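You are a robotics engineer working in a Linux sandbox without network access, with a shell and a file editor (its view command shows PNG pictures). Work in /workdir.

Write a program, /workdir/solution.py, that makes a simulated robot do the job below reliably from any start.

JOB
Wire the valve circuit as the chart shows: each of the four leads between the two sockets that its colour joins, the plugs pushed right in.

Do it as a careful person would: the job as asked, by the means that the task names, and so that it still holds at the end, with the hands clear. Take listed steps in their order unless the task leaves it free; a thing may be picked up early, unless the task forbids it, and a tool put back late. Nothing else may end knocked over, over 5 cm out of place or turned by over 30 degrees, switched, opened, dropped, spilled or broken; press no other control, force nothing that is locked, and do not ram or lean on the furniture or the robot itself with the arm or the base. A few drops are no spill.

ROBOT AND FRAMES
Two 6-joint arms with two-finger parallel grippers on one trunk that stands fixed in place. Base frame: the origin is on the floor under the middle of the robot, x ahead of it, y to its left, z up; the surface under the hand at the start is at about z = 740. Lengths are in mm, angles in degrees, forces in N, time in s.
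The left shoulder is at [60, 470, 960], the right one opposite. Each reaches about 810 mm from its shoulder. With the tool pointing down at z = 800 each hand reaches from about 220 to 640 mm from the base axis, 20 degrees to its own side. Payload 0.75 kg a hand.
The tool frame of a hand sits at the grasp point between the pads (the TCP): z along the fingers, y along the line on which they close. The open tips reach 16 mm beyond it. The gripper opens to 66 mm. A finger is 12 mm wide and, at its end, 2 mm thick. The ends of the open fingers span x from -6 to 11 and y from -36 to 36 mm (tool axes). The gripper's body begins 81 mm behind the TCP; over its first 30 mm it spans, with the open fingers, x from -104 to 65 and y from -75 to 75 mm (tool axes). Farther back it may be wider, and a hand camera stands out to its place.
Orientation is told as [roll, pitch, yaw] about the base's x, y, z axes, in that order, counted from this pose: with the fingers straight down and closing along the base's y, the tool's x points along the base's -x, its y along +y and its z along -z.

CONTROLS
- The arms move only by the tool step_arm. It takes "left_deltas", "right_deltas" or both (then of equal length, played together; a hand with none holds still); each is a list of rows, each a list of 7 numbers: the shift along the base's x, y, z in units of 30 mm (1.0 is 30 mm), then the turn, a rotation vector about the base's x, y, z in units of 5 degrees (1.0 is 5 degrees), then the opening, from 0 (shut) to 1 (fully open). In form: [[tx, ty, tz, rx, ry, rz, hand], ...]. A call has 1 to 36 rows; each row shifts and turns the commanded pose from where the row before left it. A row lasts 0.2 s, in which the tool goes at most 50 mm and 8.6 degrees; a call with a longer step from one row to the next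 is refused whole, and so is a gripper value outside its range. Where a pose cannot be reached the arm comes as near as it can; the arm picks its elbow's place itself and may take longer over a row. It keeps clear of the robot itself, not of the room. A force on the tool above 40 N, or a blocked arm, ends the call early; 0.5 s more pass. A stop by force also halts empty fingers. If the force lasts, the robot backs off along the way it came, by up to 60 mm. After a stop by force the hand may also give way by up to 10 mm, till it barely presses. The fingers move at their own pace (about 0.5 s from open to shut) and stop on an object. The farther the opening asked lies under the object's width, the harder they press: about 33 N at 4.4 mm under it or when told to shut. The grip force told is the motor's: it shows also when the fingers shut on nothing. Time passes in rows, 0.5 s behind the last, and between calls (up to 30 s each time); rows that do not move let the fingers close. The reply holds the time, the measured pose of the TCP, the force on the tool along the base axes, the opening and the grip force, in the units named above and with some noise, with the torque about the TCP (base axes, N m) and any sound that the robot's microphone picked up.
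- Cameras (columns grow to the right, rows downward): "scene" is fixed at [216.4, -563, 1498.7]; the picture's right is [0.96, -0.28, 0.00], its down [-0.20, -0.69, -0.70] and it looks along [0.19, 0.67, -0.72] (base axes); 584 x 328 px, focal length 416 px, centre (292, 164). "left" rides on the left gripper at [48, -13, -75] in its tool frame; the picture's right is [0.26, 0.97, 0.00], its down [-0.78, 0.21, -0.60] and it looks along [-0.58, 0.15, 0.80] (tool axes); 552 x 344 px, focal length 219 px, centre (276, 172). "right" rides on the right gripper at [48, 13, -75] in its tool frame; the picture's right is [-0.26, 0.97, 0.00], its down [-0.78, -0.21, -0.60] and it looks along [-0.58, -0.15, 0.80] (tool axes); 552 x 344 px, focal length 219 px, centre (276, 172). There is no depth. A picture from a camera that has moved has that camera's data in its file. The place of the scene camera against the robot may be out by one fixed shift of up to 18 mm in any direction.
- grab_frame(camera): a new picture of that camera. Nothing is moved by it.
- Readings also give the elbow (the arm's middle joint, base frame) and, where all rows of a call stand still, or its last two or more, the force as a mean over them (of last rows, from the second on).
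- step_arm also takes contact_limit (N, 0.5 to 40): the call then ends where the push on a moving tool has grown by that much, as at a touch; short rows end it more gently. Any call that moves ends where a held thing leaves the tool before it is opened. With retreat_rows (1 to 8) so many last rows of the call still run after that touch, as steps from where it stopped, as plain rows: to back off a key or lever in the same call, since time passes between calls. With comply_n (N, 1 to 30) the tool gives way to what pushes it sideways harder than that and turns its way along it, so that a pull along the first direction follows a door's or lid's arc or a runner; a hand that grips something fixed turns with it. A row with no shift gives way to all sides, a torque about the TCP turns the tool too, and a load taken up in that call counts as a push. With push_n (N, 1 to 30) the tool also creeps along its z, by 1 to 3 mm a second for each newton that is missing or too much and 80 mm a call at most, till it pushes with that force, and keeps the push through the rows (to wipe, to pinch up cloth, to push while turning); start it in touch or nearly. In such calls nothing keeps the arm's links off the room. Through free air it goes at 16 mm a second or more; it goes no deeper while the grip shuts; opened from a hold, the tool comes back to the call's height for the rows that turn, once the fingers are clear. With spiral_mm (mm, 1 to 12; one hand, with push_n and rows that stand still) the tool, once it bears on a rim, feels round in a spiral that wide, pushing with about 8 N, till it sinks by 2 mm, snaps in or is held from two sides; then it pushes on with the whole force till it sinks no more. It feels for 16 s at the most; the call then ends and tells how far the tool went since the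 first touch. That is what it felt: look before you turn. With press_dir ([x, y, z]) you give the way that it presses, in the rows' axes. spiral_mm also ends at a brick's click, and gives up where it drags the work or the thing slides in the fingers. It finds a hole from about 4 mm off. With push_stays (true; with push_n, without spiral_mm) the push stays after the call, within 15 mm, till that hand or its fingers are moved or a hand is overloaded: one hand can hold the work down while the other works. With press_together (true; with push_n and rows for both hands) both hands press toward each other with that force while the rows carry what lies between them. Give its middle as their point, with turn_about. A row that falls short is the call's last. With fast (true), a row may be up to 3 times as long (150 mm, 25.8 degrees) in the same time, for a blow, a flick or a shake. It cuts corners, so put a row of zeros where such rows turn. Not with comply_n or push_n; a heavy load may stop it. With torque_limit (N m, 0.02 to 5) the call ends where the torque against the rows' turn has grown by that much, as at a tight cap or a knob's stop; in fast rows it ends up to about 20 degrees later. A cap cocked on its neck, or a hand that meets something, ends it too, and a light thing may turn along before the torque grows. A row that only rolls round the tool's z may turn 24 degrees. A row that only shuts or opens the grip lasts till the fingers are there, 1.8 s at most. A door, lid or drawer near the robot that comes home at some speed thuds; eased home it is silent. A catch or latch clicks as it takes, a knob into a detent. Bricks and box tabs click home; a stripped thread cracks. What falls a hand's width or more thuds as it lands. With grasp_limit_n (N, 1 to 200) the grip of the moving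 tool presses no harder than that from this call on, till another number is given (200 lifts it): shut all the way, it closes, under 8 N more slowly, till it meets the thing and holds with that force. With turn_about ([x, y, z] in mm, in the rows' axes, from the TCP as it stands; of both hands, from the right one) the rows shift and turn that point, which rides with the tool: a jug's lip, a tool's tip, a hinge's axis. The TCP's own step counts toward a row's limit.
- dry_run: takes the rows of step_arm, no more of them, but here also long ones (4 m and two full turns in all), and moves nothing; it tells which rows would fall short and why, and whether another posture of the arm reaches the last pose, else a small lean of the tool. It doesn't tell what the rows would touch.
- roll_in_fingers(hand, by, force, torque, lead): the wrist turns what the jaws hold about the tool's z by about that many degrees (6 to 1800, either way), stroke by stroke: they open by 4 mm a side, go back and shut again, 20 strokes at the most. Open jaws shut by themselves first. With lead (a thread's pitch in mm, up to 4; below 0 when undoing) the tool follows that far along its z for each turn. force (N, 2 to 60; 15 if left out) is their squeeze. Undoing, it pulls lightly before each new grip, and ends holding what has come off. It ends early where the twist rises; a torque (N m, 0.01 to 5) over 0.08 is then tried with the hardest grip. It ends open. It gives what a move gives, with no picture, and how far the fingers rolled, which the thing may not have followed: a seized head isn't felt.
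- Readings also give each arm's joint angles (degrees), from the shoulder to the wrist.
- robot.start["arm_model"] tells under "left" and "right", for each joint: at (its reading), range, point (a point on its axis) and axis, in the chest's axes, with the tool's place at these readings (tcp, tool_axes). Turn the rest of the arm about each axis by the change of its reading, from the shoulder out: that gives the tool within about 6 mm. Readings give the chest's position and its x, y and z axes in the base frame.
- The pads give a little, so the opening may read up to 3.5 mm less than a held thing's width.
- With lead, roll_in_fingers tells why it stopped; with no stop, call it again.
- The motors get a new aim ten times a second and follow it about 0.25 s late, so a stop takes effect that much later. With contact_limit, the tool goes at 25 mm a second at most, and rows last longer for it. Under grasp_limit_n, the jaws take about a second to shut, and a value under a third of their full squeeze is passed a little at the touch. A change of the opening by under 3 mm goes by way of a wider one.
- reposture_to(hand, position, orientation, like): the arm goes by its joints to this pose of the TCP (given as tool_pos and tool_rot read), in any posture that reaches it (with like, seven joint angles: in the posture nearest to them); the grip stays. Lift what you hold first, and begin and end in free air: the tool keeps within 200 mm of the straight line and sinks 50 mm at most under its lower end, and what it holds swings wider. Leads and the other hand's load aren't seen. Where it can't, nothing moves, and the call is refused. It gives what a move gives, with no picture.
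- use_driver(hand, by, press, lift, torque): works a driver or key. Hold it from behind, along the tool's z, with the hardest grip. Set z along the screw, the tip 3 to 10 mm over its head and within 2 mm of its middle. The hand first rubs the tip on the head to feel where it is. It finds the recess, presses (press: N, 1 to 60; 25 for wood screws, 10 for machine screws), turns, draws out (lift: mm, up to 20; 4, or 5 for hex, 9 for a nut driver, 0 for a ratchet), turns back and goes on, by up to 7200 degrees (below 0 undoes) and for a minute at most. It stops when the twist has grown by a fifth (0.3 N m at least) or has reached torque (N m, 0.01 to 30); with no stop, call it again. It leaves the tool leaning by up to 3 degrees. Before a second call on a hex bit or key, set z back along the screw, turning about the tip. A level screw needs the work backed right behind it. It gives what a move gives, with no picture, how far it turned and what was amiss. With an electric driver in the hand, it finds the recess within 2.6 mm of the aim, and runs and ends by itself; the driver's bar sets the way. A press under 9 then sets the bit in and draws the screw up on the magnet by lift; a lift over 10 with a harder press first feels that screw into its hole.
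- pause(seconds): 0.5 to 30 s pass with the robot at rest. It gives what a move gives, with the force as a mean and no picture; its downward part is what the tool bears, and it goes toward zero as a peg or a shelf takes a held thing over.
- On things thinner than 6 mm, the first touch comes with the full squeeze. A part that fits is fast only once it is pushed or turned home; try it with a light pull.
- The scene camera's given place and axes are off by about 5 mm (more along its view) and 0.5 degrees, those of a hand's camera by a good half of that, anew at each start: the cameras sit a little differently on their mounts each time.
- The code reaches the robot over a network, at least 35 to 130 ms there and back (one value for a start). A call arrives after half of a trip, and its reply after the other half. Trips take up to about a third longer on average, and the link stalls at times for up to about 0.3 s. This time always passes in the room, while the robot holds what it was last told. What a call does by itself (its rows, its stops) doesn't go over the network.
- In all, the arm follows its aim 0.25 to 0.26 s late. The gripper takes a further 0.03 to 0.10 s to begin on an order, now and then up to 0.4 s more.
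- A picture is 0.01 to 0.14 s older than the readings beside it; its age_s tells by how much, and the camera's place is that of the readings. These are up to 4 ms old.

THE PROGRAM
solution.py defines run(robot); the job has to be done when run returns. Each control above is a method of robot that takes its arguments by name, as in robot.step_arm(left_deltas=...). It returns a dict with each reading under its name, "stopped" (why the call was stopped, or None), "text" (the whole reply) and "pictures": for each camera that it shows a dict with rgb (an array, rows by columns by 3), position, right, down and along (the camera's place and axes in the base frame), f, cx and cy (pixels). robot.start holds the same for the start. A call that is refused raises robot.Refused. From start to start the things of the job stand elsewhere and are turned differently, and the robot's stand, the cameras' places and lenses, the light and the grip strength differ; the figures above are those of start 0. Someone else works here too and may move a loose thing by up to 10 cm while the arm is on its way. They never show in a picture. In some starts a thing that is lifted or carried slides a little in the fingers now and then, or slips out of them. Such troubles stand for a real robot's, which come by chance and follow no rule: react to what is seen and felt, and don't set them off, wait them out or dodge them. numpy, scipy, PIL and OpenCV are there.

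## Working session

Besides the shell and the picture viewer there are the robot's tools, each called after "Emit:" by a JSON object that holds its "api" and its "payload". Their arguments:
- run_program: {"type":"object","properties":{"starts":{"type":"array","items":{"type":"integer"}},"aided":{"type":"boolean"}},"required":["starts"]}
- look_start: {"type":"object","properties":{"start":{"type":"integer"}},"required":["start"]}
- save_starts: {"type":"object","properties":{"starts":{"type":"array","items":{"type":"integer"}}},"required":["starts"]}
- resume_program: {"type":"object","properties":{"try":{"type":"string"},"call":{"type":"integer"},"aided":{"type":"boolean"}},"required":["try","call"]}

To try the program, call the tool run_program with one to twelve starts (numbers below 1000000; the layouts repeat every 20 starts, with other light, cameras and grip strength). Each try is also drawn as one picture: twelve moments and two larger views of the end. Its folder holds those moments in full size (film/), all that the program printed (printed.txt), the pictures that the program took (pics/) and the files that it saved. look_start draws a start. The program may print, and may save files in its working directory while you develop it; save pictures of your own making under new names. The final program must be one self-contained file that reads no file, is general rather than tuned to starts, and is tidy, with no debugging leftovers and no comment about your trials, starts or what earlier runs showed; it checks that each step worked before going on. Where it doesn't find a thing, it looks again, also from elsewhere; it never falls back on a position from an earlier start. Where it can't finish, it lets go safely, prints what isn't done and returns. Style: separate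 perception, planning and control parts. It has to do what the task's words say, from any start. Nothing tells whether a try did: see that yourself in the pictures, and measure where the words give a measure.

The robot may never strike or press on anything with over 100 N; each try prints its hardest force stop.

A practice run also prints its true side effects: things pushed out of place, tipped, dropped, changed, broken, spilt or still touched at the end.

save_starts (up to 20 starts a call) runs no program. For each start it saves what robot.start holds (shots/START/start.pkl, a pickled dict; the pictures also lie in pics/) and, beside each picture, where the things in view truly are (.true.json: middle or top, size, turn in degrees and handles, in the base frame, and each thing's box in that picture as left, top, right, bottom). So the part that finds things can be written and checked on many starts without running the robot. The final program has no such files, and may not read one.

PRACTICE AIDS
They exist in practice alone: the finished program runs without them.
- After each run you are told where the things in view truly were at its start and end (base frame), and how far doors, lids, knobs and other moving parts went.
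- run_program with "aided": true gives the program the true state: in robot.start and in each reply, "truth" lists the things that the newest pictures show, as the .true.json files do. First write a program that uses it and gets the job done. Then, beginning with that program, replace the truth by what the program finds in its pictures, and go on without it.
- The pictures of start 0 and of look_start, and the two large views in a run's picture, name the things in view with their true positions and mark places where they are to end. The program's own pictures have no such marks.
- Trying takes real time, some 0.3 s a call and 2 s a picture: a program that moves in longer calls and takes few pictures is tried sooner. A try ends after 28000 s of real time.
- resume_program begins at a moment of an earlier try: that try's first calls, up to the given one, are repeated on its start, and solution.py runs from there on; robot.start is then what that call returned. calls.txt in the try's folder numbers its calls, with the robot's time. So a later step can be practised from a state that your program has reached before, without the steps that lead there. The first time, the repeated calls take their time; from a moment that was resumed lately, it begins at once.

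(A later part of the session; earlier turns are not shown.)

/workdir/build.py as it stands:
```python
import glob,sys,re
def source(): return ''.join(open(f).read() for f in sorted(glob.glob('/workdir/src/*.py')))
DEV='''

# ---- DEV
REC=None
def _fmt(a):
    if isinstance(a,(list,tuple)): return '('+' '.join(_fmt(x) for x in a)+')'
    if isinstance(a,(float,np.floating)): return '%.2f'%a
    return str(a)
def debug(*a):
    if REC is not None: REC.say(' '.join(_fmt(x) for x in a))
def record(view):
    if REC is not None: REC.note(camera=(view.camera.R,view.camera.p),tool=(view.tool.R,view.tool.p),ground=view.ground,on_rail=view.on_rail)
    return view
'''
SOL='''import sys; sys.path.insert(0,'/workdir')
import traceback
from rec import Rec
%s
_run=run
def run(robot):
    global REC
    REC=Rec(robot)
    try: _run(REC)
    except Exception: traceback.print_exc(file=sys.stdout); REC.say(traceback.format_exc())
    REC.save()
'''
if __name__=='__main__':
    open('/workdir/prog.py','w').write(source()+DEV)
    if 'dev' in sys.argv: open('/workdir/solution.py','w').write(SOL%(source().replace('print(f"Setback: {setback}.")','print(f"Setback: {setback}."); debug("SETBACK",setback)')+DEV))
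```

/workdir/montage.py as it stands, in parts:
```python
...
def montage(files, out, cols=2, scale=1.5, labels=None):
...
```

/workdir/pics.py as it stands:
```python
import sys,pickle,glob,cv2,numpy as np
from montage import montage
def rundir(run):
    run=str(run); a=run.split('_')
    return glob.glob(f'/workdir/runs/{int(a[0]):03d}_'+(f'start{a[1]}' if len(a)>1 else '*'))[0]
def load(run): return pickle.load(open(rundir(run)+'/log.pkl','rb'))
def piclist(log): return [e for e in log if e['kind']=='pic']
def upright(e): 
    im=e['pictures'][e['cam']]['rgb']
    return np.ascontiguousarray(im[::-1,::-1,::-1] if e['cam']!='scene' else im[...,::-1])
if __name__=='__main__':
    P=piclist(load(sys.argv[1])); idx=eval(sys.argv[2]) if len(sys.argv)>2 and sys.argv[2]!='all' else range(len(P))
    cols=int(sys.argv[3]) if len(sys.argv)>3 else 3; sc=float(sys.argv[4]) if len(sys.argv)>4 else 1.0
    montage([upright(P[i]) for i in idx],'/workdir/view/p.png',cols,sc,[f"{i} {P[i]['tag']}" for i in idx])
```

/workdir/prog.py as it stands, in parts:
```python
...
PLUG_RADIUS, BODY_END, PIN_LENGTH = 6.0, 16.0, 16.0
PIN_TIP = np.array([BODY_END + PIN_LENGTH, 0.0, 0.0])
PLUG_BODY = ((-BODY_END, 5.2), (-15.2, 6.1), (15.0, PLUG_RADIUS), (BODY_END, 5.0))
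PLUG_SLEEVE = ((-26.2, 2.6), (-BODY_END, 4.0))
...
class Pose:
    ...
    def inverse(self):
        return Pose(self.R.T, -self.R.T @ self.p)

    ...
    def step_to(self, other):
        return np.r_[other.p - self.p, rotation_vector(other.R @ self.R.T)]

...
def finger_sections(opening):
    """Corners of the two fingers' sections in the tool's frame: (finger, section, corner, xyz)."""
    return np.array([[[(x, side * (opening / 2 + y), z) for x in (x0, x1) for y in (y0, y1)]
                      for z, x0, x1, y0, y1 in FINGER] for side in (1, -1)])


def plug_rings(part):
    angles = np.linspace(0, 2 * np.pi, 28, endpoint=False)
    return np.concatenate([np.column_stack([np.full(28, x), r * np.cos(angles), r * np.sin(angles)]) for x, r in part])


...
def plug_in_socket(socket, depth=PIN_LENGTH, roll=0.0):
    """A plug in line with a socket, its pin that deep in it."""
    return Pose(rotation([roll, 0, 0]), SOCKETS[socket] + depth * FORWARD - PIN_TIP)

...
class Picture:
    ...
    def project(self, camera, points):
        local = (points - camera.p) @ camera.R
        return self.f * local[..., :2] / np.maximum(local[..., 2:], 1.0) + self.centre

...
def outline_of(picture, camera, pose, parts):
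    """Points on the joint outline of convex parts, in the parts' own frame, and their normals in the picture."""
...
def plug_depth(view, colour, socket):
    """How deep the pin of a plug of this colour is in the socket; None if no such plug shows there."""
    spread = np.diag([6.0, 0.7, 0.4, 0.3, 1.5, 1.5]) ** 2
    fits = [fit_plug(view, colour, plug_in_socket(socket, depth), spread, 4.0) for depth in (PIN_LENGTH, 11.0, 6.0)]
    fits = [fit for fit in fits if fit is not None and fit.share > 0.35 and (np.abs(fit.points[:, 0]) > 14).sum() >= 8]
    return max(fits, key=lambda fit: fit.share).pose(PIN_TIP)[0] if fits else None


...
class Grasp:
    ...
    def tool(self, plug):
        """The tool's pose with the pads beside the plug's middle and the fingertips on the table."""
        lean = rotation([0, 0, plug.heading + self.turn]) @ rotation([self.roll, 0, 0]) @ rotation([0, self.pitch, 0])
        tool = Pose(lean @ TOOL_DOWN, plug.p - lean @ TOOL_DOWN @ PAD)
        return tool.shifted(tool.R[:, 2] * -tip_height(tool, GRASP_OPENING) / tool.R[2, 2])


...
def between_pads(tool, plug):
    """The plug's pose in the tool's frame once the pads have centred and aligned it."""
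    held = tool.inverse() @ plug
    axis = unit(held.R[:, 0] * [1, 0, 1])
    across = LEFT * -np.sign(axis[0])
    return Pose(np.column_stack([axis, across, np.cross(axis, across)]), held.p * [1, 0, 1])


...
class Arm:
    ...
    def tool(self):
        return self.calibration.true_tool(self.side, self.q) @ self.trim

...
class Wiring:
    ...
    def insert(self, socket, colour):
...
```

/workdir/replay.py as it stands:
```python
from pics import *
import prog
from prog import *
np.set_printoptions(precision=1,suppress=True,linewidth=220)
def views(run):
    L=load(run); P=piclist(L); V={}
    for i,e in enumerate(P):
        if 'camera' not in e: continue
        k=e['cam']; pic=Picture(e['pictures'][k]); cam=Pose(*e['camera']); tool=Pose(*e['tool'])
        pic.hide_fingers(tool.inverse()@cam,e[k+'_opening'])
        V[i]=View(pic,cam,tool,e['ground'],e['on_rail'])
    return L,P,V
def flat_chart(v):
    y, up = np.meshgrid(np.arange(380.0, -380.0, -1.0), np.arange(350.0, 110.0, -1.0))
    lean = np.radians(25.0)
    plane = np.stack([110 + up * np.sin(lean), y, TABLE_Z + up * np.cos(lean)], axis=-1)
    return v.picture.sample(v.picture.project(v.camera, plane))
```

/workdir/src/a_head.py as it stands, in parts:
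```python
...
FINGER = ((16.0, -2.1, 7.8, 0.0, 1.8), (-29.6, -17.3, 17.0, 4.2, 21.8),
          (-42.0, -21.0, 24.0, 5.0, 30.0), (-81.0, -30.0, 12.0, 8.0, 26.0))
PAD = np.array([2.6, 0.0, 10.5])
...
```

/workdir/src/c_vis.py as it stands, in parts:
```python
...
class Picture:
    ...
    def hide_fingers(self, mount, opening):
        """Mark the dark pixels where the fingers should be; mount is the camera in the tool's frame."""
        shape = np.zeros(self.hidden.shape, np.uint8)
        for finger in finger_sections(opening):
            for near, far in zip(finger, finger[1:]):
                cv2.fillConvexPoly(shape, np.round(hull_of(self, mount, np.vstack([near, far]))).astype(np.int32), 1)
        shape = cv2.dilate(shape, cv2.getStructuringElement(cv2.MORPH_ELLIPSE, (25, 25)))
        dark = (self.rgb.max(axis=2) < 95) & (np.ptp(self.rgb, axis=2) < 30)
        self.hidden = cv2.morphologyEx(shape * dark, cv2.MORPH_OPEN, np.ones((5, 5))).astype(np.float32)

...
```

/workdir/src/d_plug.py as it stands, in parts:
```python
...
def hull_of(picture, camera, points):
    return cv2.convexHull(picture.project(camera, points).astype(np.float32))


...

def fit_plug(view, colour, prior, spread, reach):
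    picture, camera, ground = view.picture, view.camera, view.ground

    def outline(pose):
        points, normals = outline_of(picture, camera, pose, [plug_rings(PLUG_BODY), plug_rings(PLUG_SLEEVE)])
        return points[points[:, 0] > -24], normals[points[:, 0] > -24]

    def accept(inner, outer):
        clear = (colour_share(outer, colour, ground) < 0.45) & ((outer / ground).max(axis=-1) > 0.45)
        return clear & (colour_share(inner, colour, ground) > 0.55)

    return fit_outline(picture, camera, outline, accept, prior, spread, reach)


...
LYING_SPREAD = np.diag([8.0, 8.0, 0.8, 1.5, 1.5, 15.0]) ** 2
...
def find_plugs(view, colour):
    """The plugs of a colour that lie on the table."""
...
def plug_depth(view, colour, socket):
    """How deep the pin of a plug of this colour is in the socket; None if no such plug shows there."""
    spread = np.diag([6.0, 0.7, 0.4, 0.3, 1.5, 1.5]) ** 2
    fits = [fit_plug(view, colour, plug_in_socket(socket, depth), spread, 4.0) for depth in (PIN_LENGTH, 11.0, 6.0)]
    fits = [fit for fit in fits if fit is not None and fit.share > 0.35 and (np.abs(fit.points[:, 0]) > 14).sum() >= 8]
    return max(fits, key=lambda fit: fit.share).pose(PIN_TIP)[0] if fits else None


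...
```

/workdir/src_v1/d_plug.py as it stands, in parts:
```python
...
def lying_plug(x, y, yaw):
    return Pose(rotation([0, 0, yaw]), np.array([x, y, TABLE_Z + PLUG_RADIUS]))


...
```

View /workdir/view/z.png

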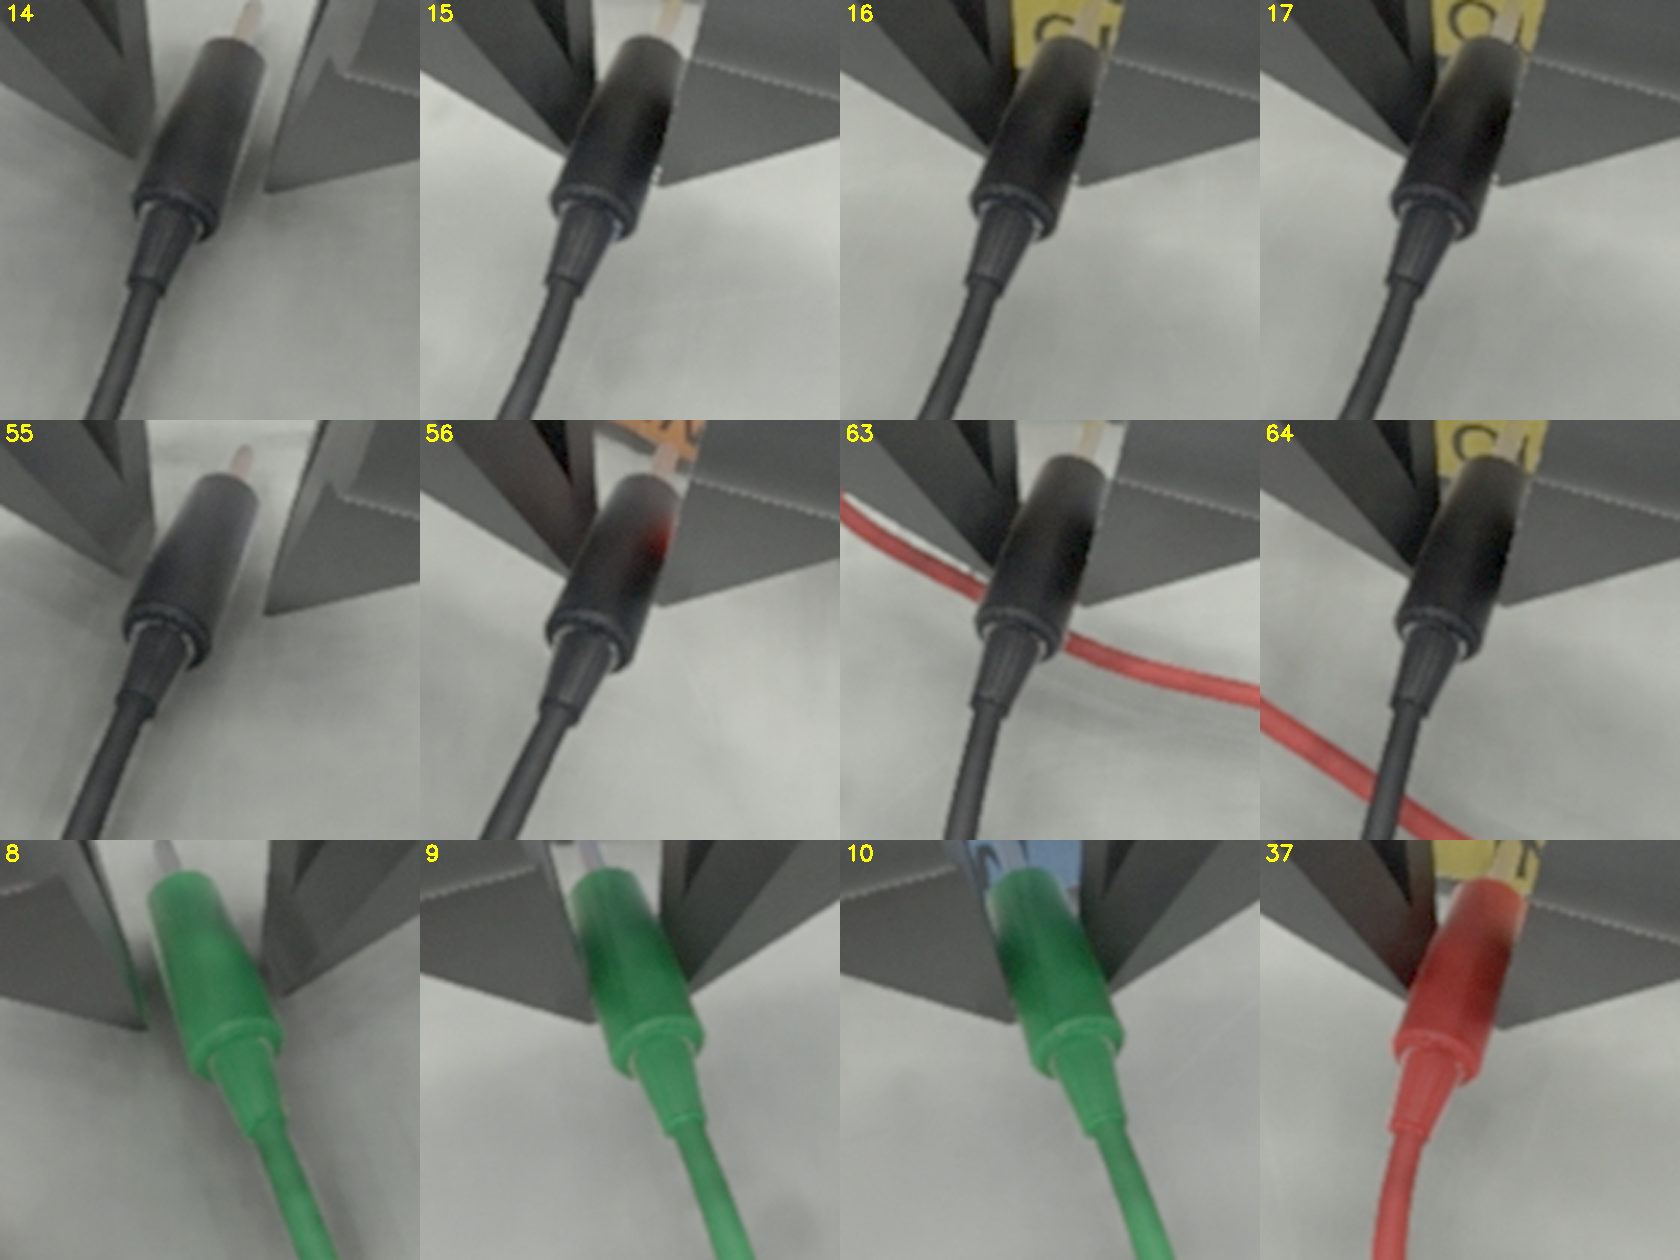

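```bash
cd /workdir && cat > t_dep.py <<'EOF'
from replay import *
L,P,V=views(sys.argv[1]); ims=[];lab=[]
for i,s,c in eval(sys.argv[2]):
    v=V[i]; d=plug_depth(v,c,s); pic=v.picture
    ce=pic.project(v.camera,plug_in_socket(s).p[None])[0].astype(int); x0,y0=max(0,ce[0]-50),max(0,ce[1]-50)
    im=(255*(pic.rgb/255)**0.6).astype(np.uint8)[...,::-1].copy(); im[pic.hidden>0,0]=160
    im=cv2.resize(im[y0:y0+100,x0:x0+100],None,fx=4,fy=4,interpolation=cv2.INTER_CUBIC)
    for dd,col in ((16,(0,255,0)),(d,(0,0,255))):
        if dd is None: continue
        pose=plug_in_socket(s,dd); pts,_=outline_of(pic,v.camera,pose,[plug_rings(PLUG_BODY),plug_rings(PLUG_SLEEVE)])
        for p in pic.project(v.camera,pose(pts)): cv2.circle(im,tuple(((p-[x0,y0]+.5)*4).astype(int)),1,col,-1)
    o=np.zeros((400,400,3),np.uint8); o[:im.shape[0],:im.shape[1]]=im
    ims.append(o[::-1,::-1].copy()); lab.append(f'{i} s{s} {d and round(d,1)}')
montage(ims,'view/z.png',4,1.0,lab)
EOF
python3 t_dep.py 15 "[(67,1,'black'),(78,1,'black'),(58,4,'black'),(80,4,'black'),(78,0,'red'),(79,3,'blue'),(81,6,'green'),(51,3,'blue')]"
```

```text
(no output)
```

View /workdir/view/z.png

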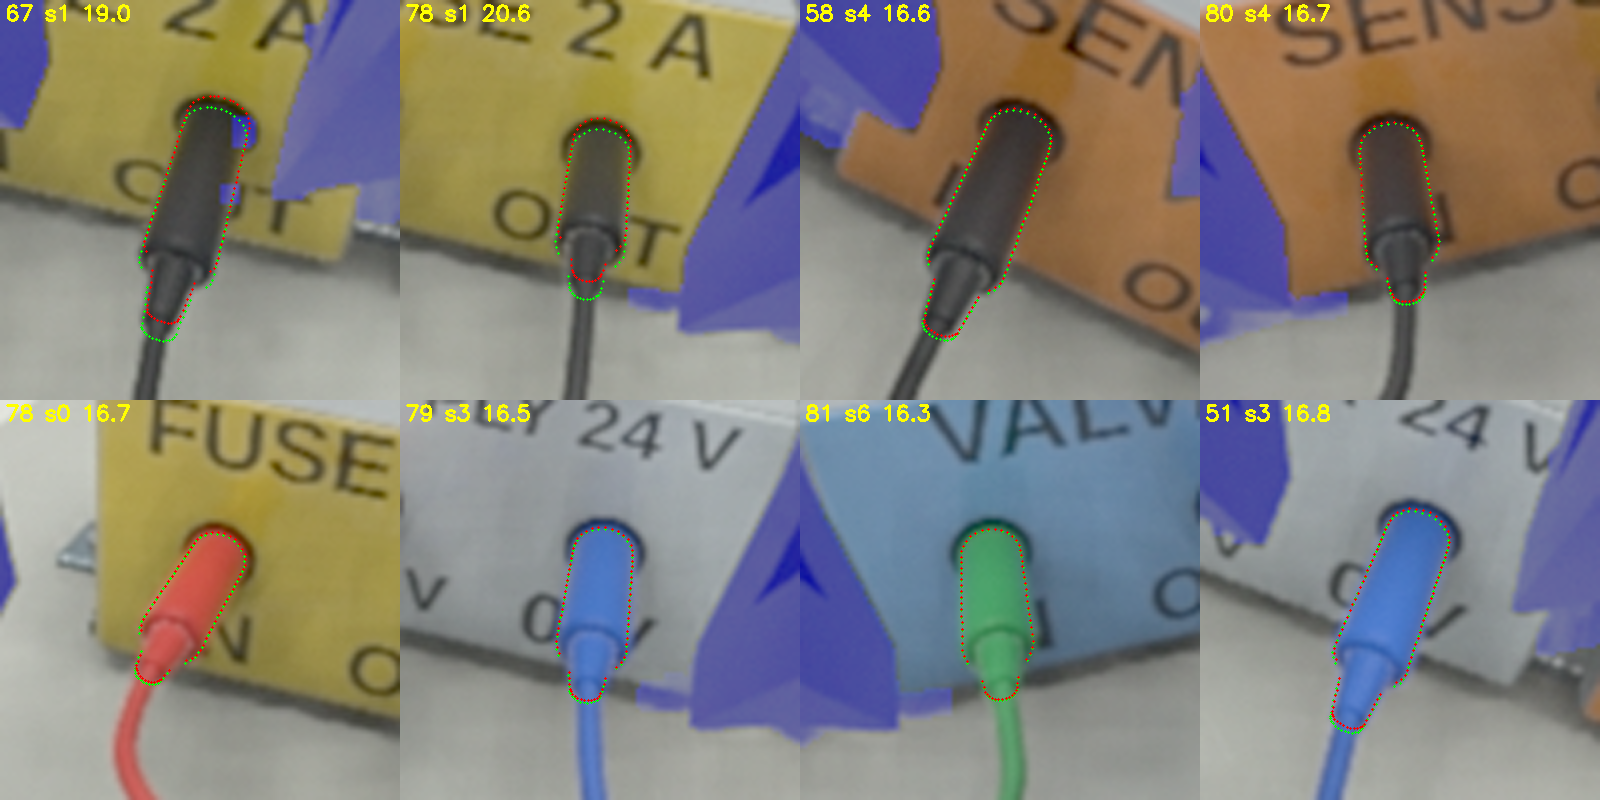

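```bash
cd /workdir && python3 - <<'EOF'
s=open('src/c_vis.py').read()
a=s.index('        shape = np.zeros(self.hidden.shape, np.uint8)'); b=s.index('        dark = (self.rgb.max')
s=s[:a]+'''        shape = np.zeros(self.hidden.shape, np.uint8)
        for finger in finger_sections(opening):
            for near, far, margin in zip(finger, finger[1:], (5, 25, 25)):
                hull = np.round(hull_of(self, mount, np.vstack([near, far]))).astype(np.int32)
                cv2.fillConvexPoly(shape, hull, 1)
                cv2.polylines(shape, [hull], True, 1, margin)
'''+s[b:]
open('src/c_vis.py','w').write(s)
s=open('src/d_plug.py').read()
s=s.replace('''def fit_plug(view, colour, prior, spread, reach):
''','''def fit_plug(view, colour, prior, spread, reach, front=np.inf):
    """A plug's pose near the prior from its outline, as far forward as front; or None."""
''').replace('''        return points[points[:, 0] > -24], normals[points[:, 0] > -24]
''','''        used = (points[:, 0] > -24) & (points[:, 0] < front)
        return points[used], normals[used]
''').replace("spread, 4.0) for depth in (PIN_LENGTH, 11.0, 6.0)]","spread, 4.0, 5.0) for depth in (PIN_LENGTH, 11.0, 6.0)]")
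open('src/d_plug.py','w').write(s)
EOF
python3 build.py; cat > t_held.py <<'EOF'
from replay import *
L,P,V=views(sys.argv[1]); ims=[]; lab=[]
for g,c,idx in eval(sys.argv[2]):
  v=V[g]; pl=[p for p in find_plugs(V[g-1],c)]; pl=min(pl,key=lambda p:np.linalg.norm(p.pose.p-v.tool.p)); pose=pl.pose
  f=fit_plug(v,c,pose,LYING_SPREAD/4,4.0); print('grasp',g,pose.step_to(f.pose),round(f.share,2))
  held=between_pads(v.tool,lying_plug(*f.pose.p[:2],f.pose.heading))
  for i in idx:
    v=V[i]; pic=v.picture
    axes = block_diag(v.tool.R, v.tool.R)
    spread = axes @ np.diag([4.0, 0.4, 1.5, 0.3, 6.0, 0.5]) ** 2 @ axes.T
    fit = fit_plug(v, c, v.tool @ held, spread, 7.0); h=v.tool.inverse()@fit.pose
    print(i,c,held.step_to(h),h(PIN_TIP)-held(PIN_TIP),round(fit.share,2),round(fit.debug[2],2))
    ce=pic.project(v.camera,v.tool([0,0,10.])[None])[0].astype(int); x0,y0=ce[0]-60,ce[1]-70
    im=(255*(pic.rgb/255)**0.55).astype(np.uint8)[...,::-1].copy(); im[pic.hidden>0,0]=160
    im=cv2.resize(im[y0:y0+130,x0:x0+130],None,fx=3,fy=3,interpolation=cv2.INTER_CUBIC)
    pts,_=outline_of(pic,v.camera,v.tool@held,[plug_rings(PLUG_BODY),plug_rings(PLUG_SLEEVE)])
    for p in pic.project(v.camera,(v.tool@held)(np.vstack([pts,PIN_TIP]))): cv2.circle(im,tuple(((p-[x0,y0]+.5)*3).astype(int)),1,(0,255,255),-1)
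    for p,m in zip(*fit.debug[:2]): cv2.circle(im,tuple(((p-[x0,y0]+.5)*3).astype(int)),1,(255,0,255) if abs(m)<.9 else (0,0,255),-1)
    ims.append(im[::-1,::-1].copy()); lab.append(str(i))
montage(ims,'view/z.png',4,1.0,lab)
EOF
python3 t_held.py 15 "[(14,'black',[15,16]),(55,'black',[56,57]),(62,'black',[63,64]),(8,'green',[9,10]),(35,'red',[36,37]),(41,'blue',[42,43])]"; python3 - <<'EOF'
import sys; sys.path.insert(0,'/workdir')
from replay import *
L,P,V=views(15)
print([(i,round(plug_depth(V[i],c,s) or -1,1)) for i,s,c in [(67,1,'black'),(78,1,'black'),(58,4,'black'),(80,4,'black'),(78,0,'red'),(79,3,'blue'),(81,6,'green'),(51,3,'blue'),(11,6,'green'),(32,5,'green'),(38,0,'red'),(44,7,'blue'),(77,2,'red')]])
EOF
```

```text
grasp 14 [ 0.3  0.3  0.   0.   0.2 -0.3] 0.32
15 black [-0.5 -0.1 -0.5  0.   1.9  0.1] [-0.3 -0.1  0.5] 0.42 -0.11
16 black [-0.4 -0.1 -0.2 -0.   3.5 -0. ] [ 0.1 -0.   1.7] 0.39 -0.11
grasp 55 [ 0.6  0.4 -0.1  0.   0.  -1.5] 0.38
56 black [ 1.5 -0.2 -0.7 -0.   0.3 -0.1] [ 1.6 -0.2 -0.5] 0.45 0.05
57 black [ 1.6 -0.3 -0.4 -0.   2.3 -0.1] [ 2.1 -0.2  0.8] 0.45 0.03
grasp 62 [ 0.3  0.  -0.   0.  -0.  -1.9] 0.21
63 black [-0.1 -0.1  0.5 -0.  -0.6 -0. ] [-0.2 -0.1  0.2] 0.39 -0.18
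64 black [ 0.2 -0.3  0.1  0.   2.5 -0. ] [ 0.5 -0.3  1.4] 0.38 -0.07
grasp 8 [ 0.6 -0.4 -0.1  0.1  0.1  0.7] 0.3
9 green [ 0.3 -0.1 -1.5  0.   1.9  0.3] [ 0.5 -0.3 -0.5] 0.46 0.03
10 green [ 0.2 -0.  -1.5  0.   2.3  0.2] [ 0.5 -0.1 -0.3] 0.39 0.06
grasp 35 [ 0.2  0.1 -0.1 -0.1  0.  -1.6] 0.32
36 red [ 0.3 -0.3  0.1 -0.   0.2 -0.3] [ 0.3 -0.1  0.2] 0.57 -0.05
37 red [ 0.2 -0.4  0.1 -0.   0.6 -0. ] [ 0.3 -0.4  0.4] 0.52 -0.1
grasp 41 [-0.1 -0.1 -0.   0.   0.   0.6] 0.16
42 blue [ 0.6  0.5 -0.7 -0.  -0.2 -0.1] [ 0.5  0.6 -0.7] 0.47 0.15
43 blue [ 0.6  0.6 -0.6 -0.  -0.2 -0.1] [ 0.5  0.6 -0.7] 0.49 0.13
[(67, np.float64(16.5)), (78, np.float64(16.1)), (58, np.float64(15.6)), (80, -1), (78, np.float64(16.8)), (79, np.float64(16.1)), (81, np.float64(15.8)), (51, np.float64(16.6)), (11, np.float64(16.5)), (32, np.float64(17.0)), (38, np.float64(17.1)), (44, np.float64(20.0)), (77, np.float64(17.0))]
```

View /workdir/view/z.png

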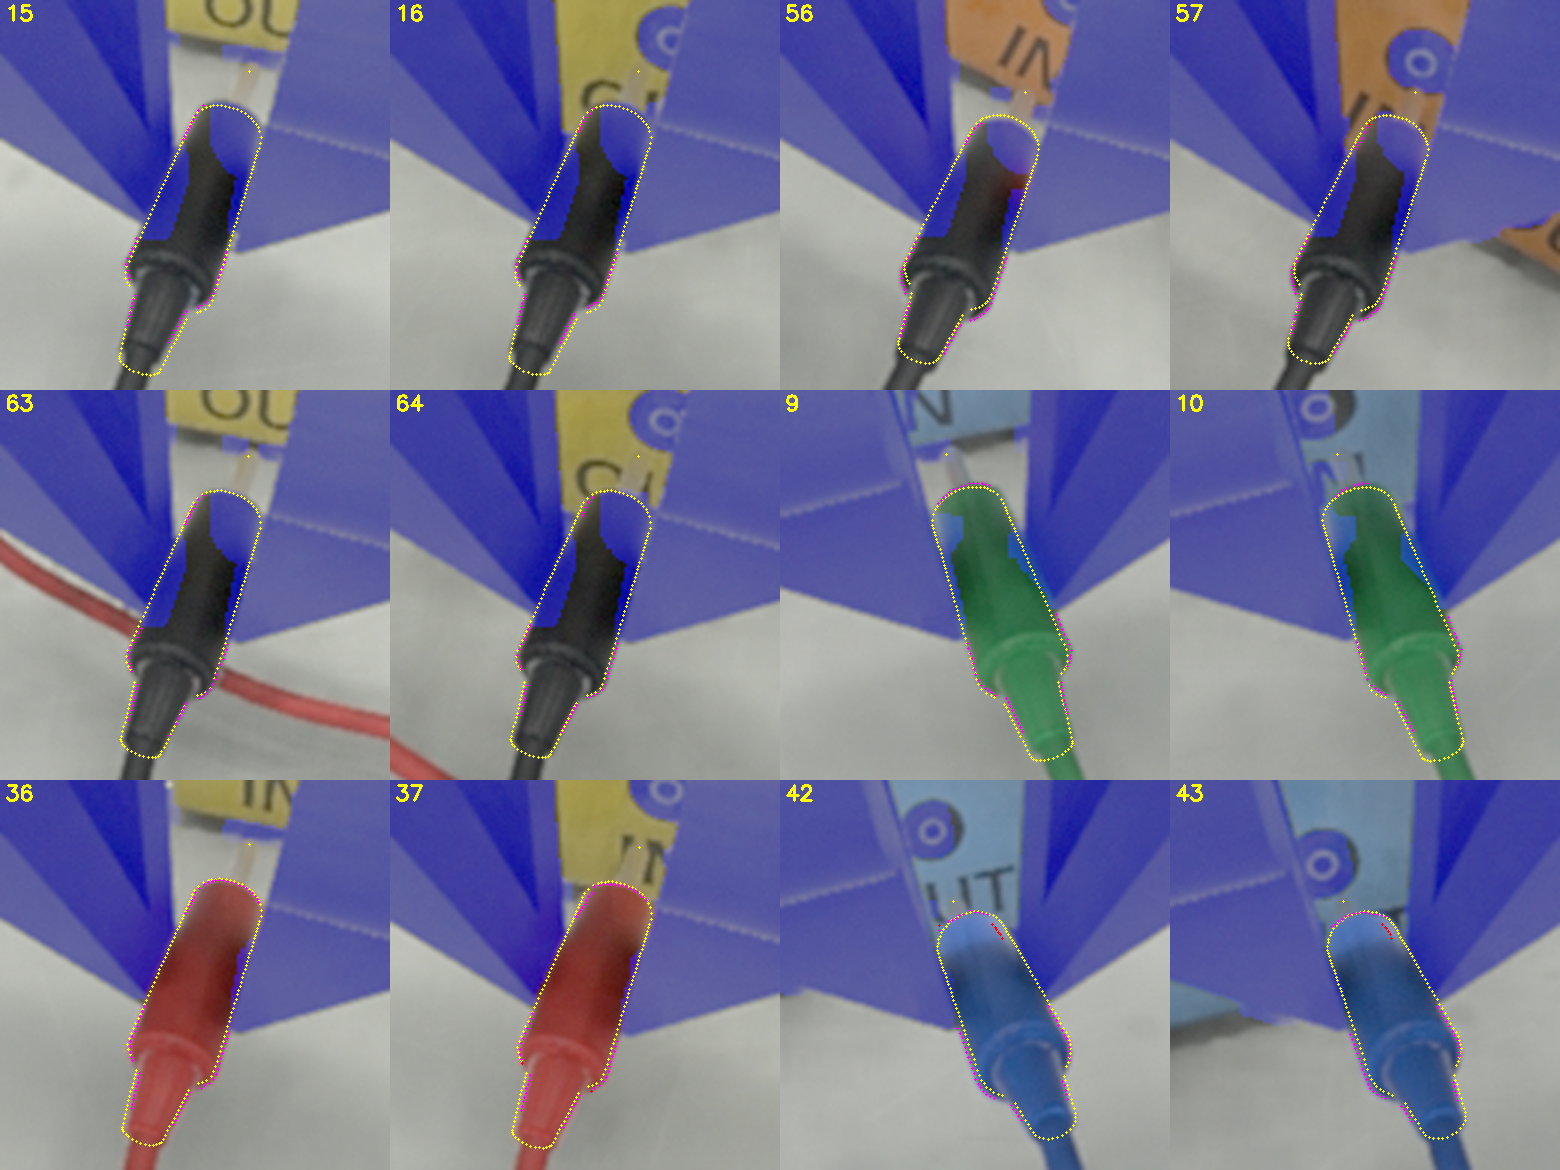

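```bash
cd /workdir && cat > t_mask.py <<'EOF'
from replay import *
L,P,V=views(15); ims=[]
for i in (1,4,12,7,16,10):
    v=V[i]; pic=v.picture; mount=v.tool.inverse()@v.camera
    im=(255*(pic.rgb/255)**0.55).astype(np.uint8)[...,::-1].copy()
    for f in finger_sections(P[i][P[i]['cam']+'_opening']):
        for a,b,c in zip(f,f[1:],((0,255,255),(0,255,0),(0,0,255))):
            cv2.polylines(im,[np.round(hull_of(pic,mount,np.vstack([a,b]))).astype(np.int32)],True,c,1)
    ims.append(im[::-1,::-1].copy())
montage(ims,'view/z.png',2,1.4)
EOF
python3 t_mask.py
```

```text
(no output)
```

View /workdir/view/z.png

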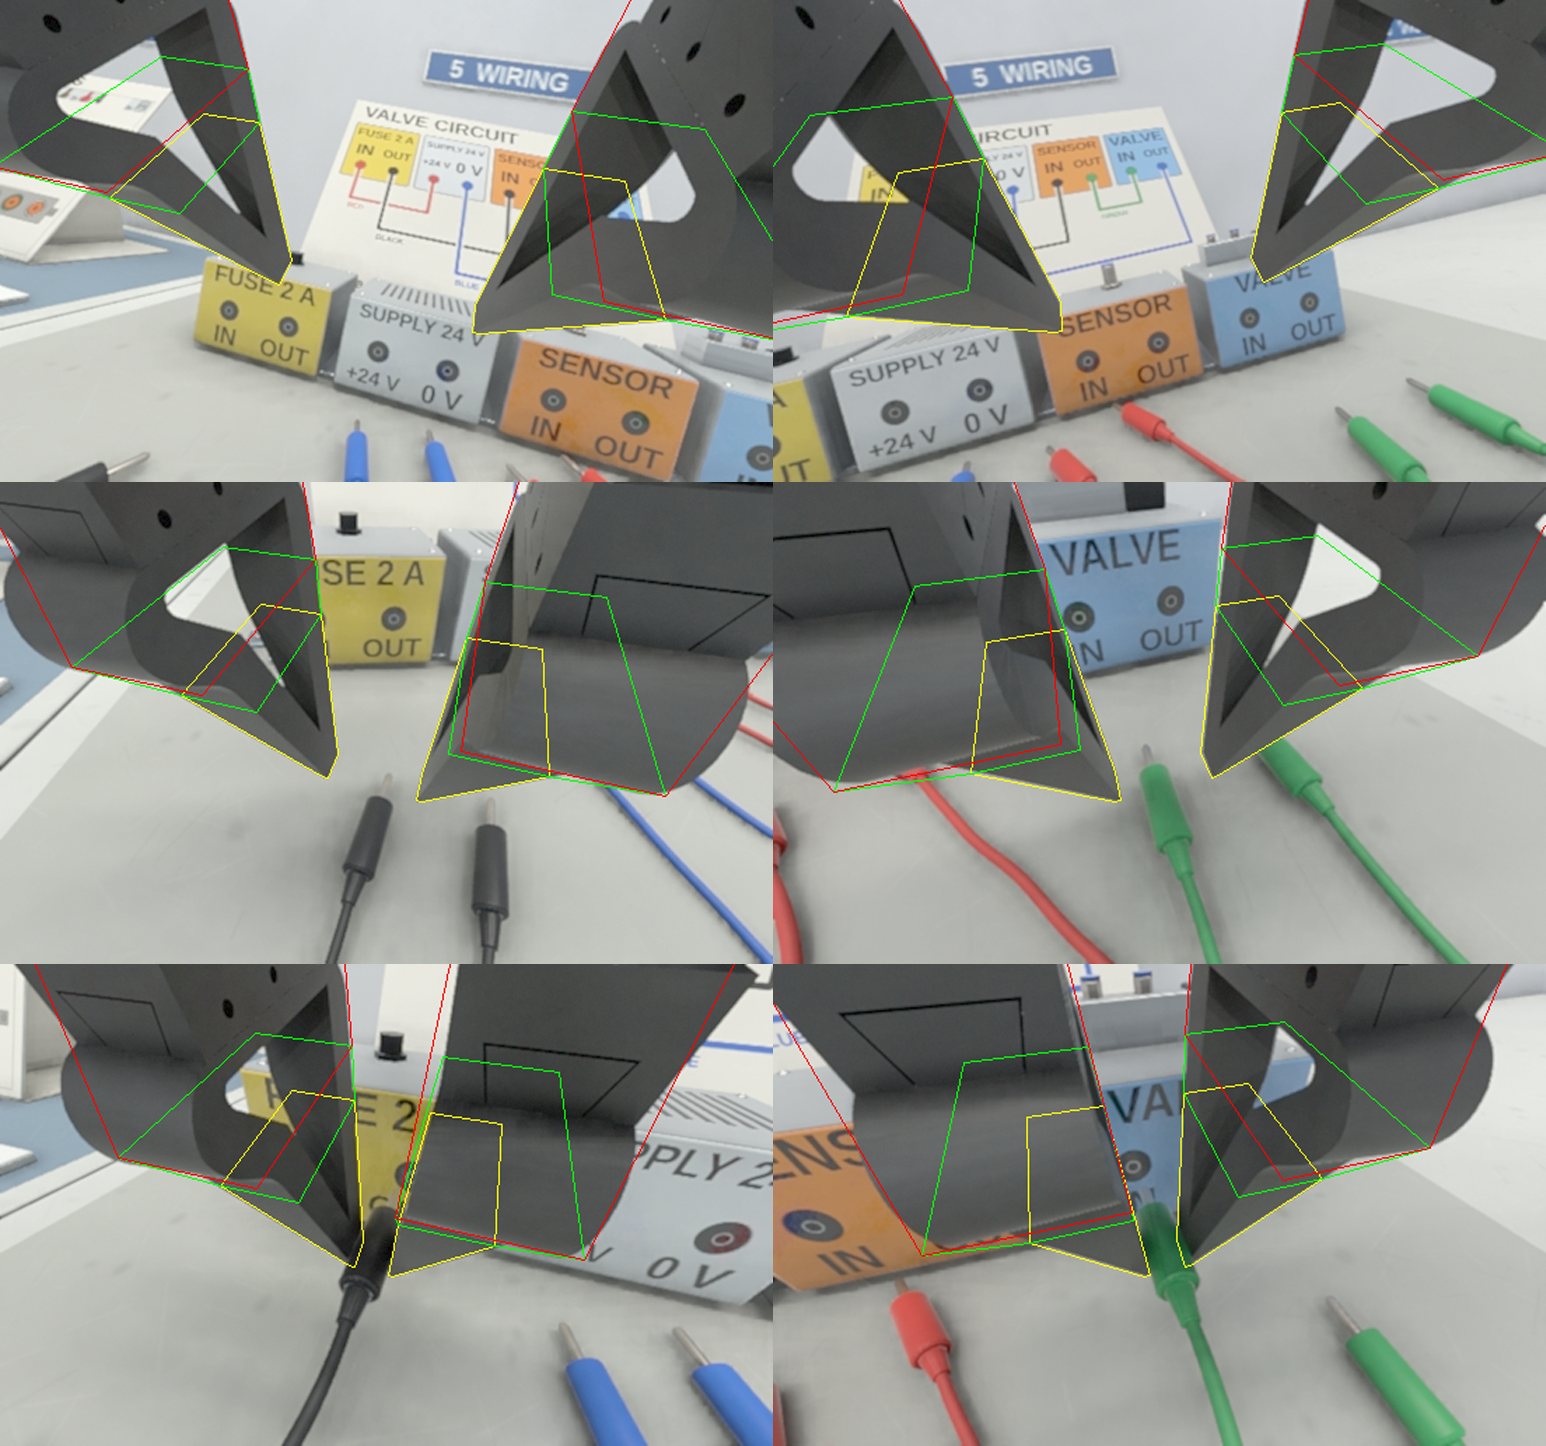

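```bash
cd /workdir && python3 - <<'EOF'
s=open('src/a_head.py').read()
s=s.replace("(-42.0, -21.0, 24.0, 5.0, 30.0), (-81.0, -30.0, 12.0, 8.0, 26.0))","(-43.0, -21.0, 24.0, 6.5, 35.0), (-55.0, -24.0, 20.0, 8.0, 35.0), (-81.0, -30.0, 12.0, 9.5, 26.0))")
open('src/a_head.py','w').write(s)
s=open('src/c_vis.py').read()
a=s.index('            for near, far, margin'); b=s.index('        dark = (self.rgb.max')
s=s[:a]+'''            for near, far in zip(finger, finger[1:]):
                cv2.fillConvexPoly(shape, np.round(hull_of(self, mount, np.vstack([near, far]))).astype(np.int32), 1)
        shape = cv2.dilate(shape, np.ones((5, 5)))
'''+s[b:]
open('src/c_vis.py','w').write(s)
EOF
python3 build.py; cat > t_mask.py <<'EOF'
from replay import *
L,P,V=views(15); ims=[]
for i in (1,4,12,7,16,10):
    v=V[i]; pic=v.picture; mount=v.tool.inverse()@v.camera
    im=(255*(pic.rgb/255)**0.55).astype(np.uint8)[...,::-1].copy(); im[pic.hidden>0,0]=180
    ims.append(im[::-1,::-1].copy())
montage(ims,'view/z.png',3,1.0)
EOF
python3 t_held.py 15 "[(14,'black',[15,16]),(55,'black',[56,57]),(62,'black',[63,64]),(8,'green',[9,10]),(35,'red',[36,37]),(41,'blue',[42,43])]"; python3 t_mask.py
```

```text
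grasp 14 [ 0.3  0.3  0.1  0.   0.2 -0.2] 0.38
15 black [-0.6 -0.1 -0.8  0.   1.1  0.3] [-0.5 -0.3 -0.2] 0.54 -0.14
16 black [-0.5 -0.2 -0.9  0.   1.3  0.4] [-0.4 -0.5 -0.2] 0.48 -0.17
grasp 55 [ 0.6  0.4 -0.1  0.   0.  -1.5] 0.38
56 black [ 1.5 -0.3 -0.9  0.  -0.3  0.1] [ 1.4 -0.4 -1. ] 0.55 0.03
57 black [ 1.5 -0.4 -1.   0.1  0.1  0.4] [ 1.5 -0.7 -1. ] 0.5 -0.01
grasp 62 [ 0.3  0.  -0.   0.  -0.  -1.9] 0.21
63 black [-0.1 -0.2  0.1  0.  -1.2  0.2] [-0.3 -0.4 -0.5] 0.52 -0.17
64 black [ 0.1 -0.4 -0.5  0.   0.3  0.3] [ 0.2 -0.6 -0.3] 0.47 -0.1
grasp 8 [ 0.6 -0.4 -0.1  0.1  0.1  0.7] 0.3
9 green [ 0.3 -0.1 -1.5  0.   1.9  0.3] [ 0.5 -0.3 -0.5] 0.46 0.03
10 green [ 0.2 -0.  -1.5  0.   2.2  0.2] [ 0.5 -0.1 -0.3] 0.41 0.05
grasp 35 [ 0.2  0.1 -0.1 -0.1  0.  -1.3] 0.35
36 red [ 0.3 -0.3  0.  -0.   0.2 -0.3] [ 0.3 -0.1  0.2] 0.57 -0.05
37 red [ 0.2 -0.4  0.1 -0.   0.7 -0. ] [ 0.3 -0.4  0.4] 0.52 -0.09
grasp 41 [-0.1 -0.1 -0.   0.   0.   0.6] 0.16
42 blue [ 0.6  0.5 -0.7 -0.  -0.2 -0.1] [ 0.5  0.6 -0.7] 0.47 0.15
43 blue [ 0.6  0.6 -0.6 -0.  -0.2 -0.1] [ 0.5  0.6 -0.7] 0.49 0.13
```

View /workdir/view/z.png

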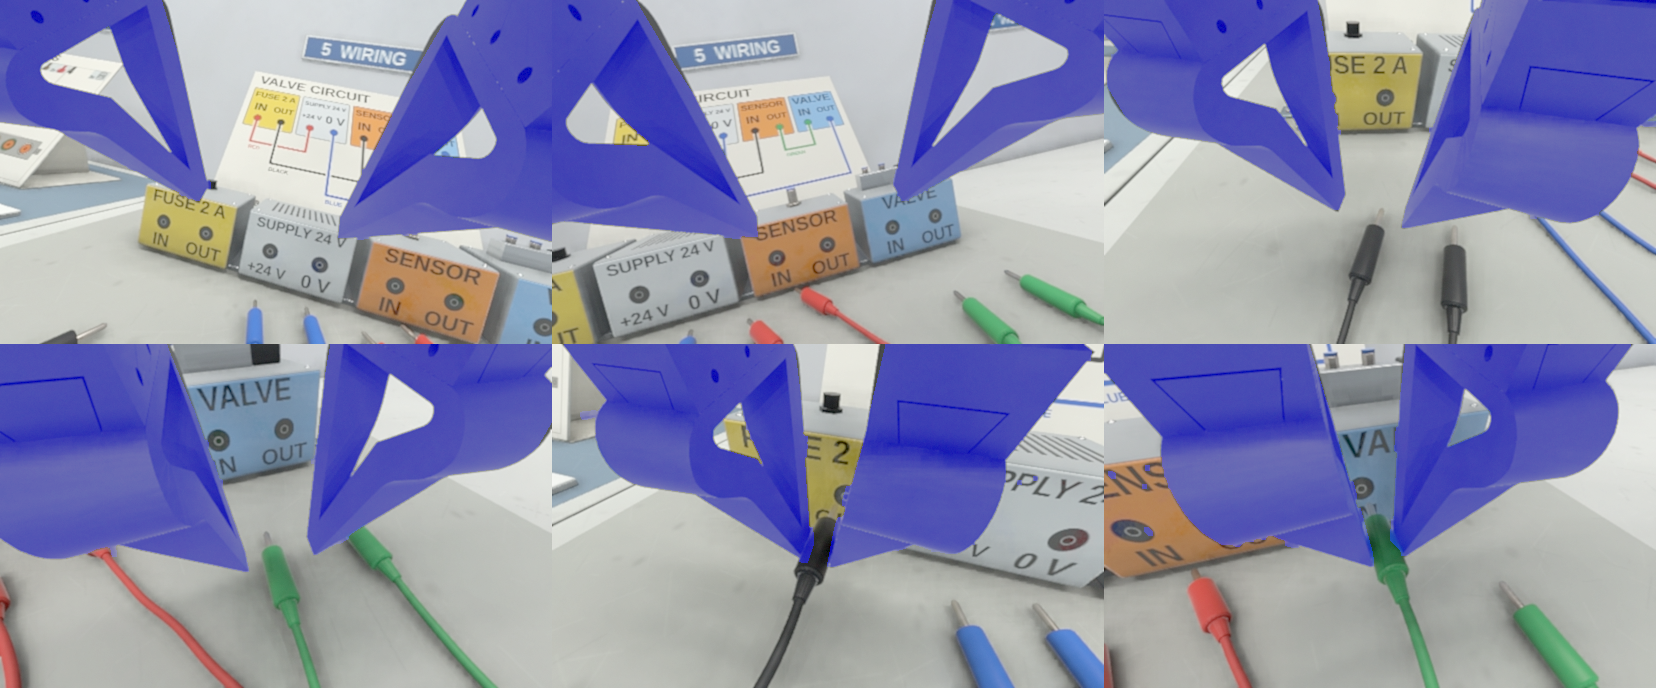

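```bash
cd /workdir && sed -i 's/24.0, 6.5, 35.0), (-55.0, -24.0, 20.0, 8.0, 35.0), (-81.0, -30.0, 12.0, 9.5, 26.0/24.0, 5.8, 35.0), (-55.0, -24.0, 20.0, 6.8, 35.0), (-81.0, -30.0, 12.0, 8.5, 26.0/' src/a_head.py && python3 build.py && cat > t_dep.py <<'EOF'
from replay import *
L,P,V=views(sys.argv[1]); ims=[];lab=[]
for i,s,c in eval(sys.argv[2]):
    v=V[i]; d=plug_depth(v,c,s); pic=v.picture
    spread = np.diag([6.0, 0.7, 0.4, 0.3, 1.5, 1.5]) ** 2
    fits = [fit_plug(v, c, plug_in_socket(s, depth), spread, 4.0, 5.0) for depth in (PIN_LENGTH, 11.0, 6.0)]
    print(i,[f and (round(f.pose(PIN_TIP)[0],1),round(f.share,2),(f.points[:,0]<-14).sum()) for f in fits])
    ce=pic.project(v.camera,plug_in_socket(s).p[None])[0].astype(int); x0,y0=max(0,ce[0]-50),max(0,ce[1]-50)
    im=(255*(pic.rgb/255)**0.6).astype(np.uint8)[...,::-1].copy(); im[pic.hidden>0,0]=160
    im=cv2.resize(im[y0:y0+100,x0:x0+100],None,fx=4,fy=4,interpolation=cv2.INTER_CUBIC)
    pose=plug_in_socket(s); pts,_=outline_of(pic,v.camera,pose,[plug_rings(PLUG_BODY),plug_rings(PLUG_SLEEVE)])
    for p in pic.project(v.camera,pose(pts)): cv2.circle(im,tuple(((p-[x0,y0]+.5)*4).astype(int)),1,(0,255,255),-1)
    if fits[0]:
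      for p,m in zip(*fits[0].debug[:2]): cv2.circle(im,tuple(((p-[x0,y0]+.5)*4).astype(int)),1,(255,0,255) if abs(m)<.9 else (0,0,255),-1)
    o=np.zeros((400,400,3),np.uint8); o[:im.shape[0],:im.shape[1]]=im
    ims.append(o[::-1,::-1].copy()); lab.append(f'{i} s{s} {d and round(d,1)}')
montage(ims,'view/z.png',4,1.0,lab)
EOF
python3 t_dep.py 15 "[(44,7,'blue'),(80,4,'black'),(81,7,'blue'),(67,1,'black')]" | sed 's/np.float64//g;s/np.int64//g'
```

```text
44 [((17.3), (0.63), (10)), ((20.0), (0.72), (12)), ((17.0), (0.63), (10))]
80 [((16.1), (0.66), (7)), ((9.3), (0.44), (4)), ((8.0), (0.42), (5))]
81 [((18.2), (0.66), (5)), ((17.3), (0.76), (8)), ((16.9), (0.72), (7))]
67 [((16.6), (0.69), (18)), ((16.5), (0.71), (18)), ((16.5), (0.69), (18))]
```

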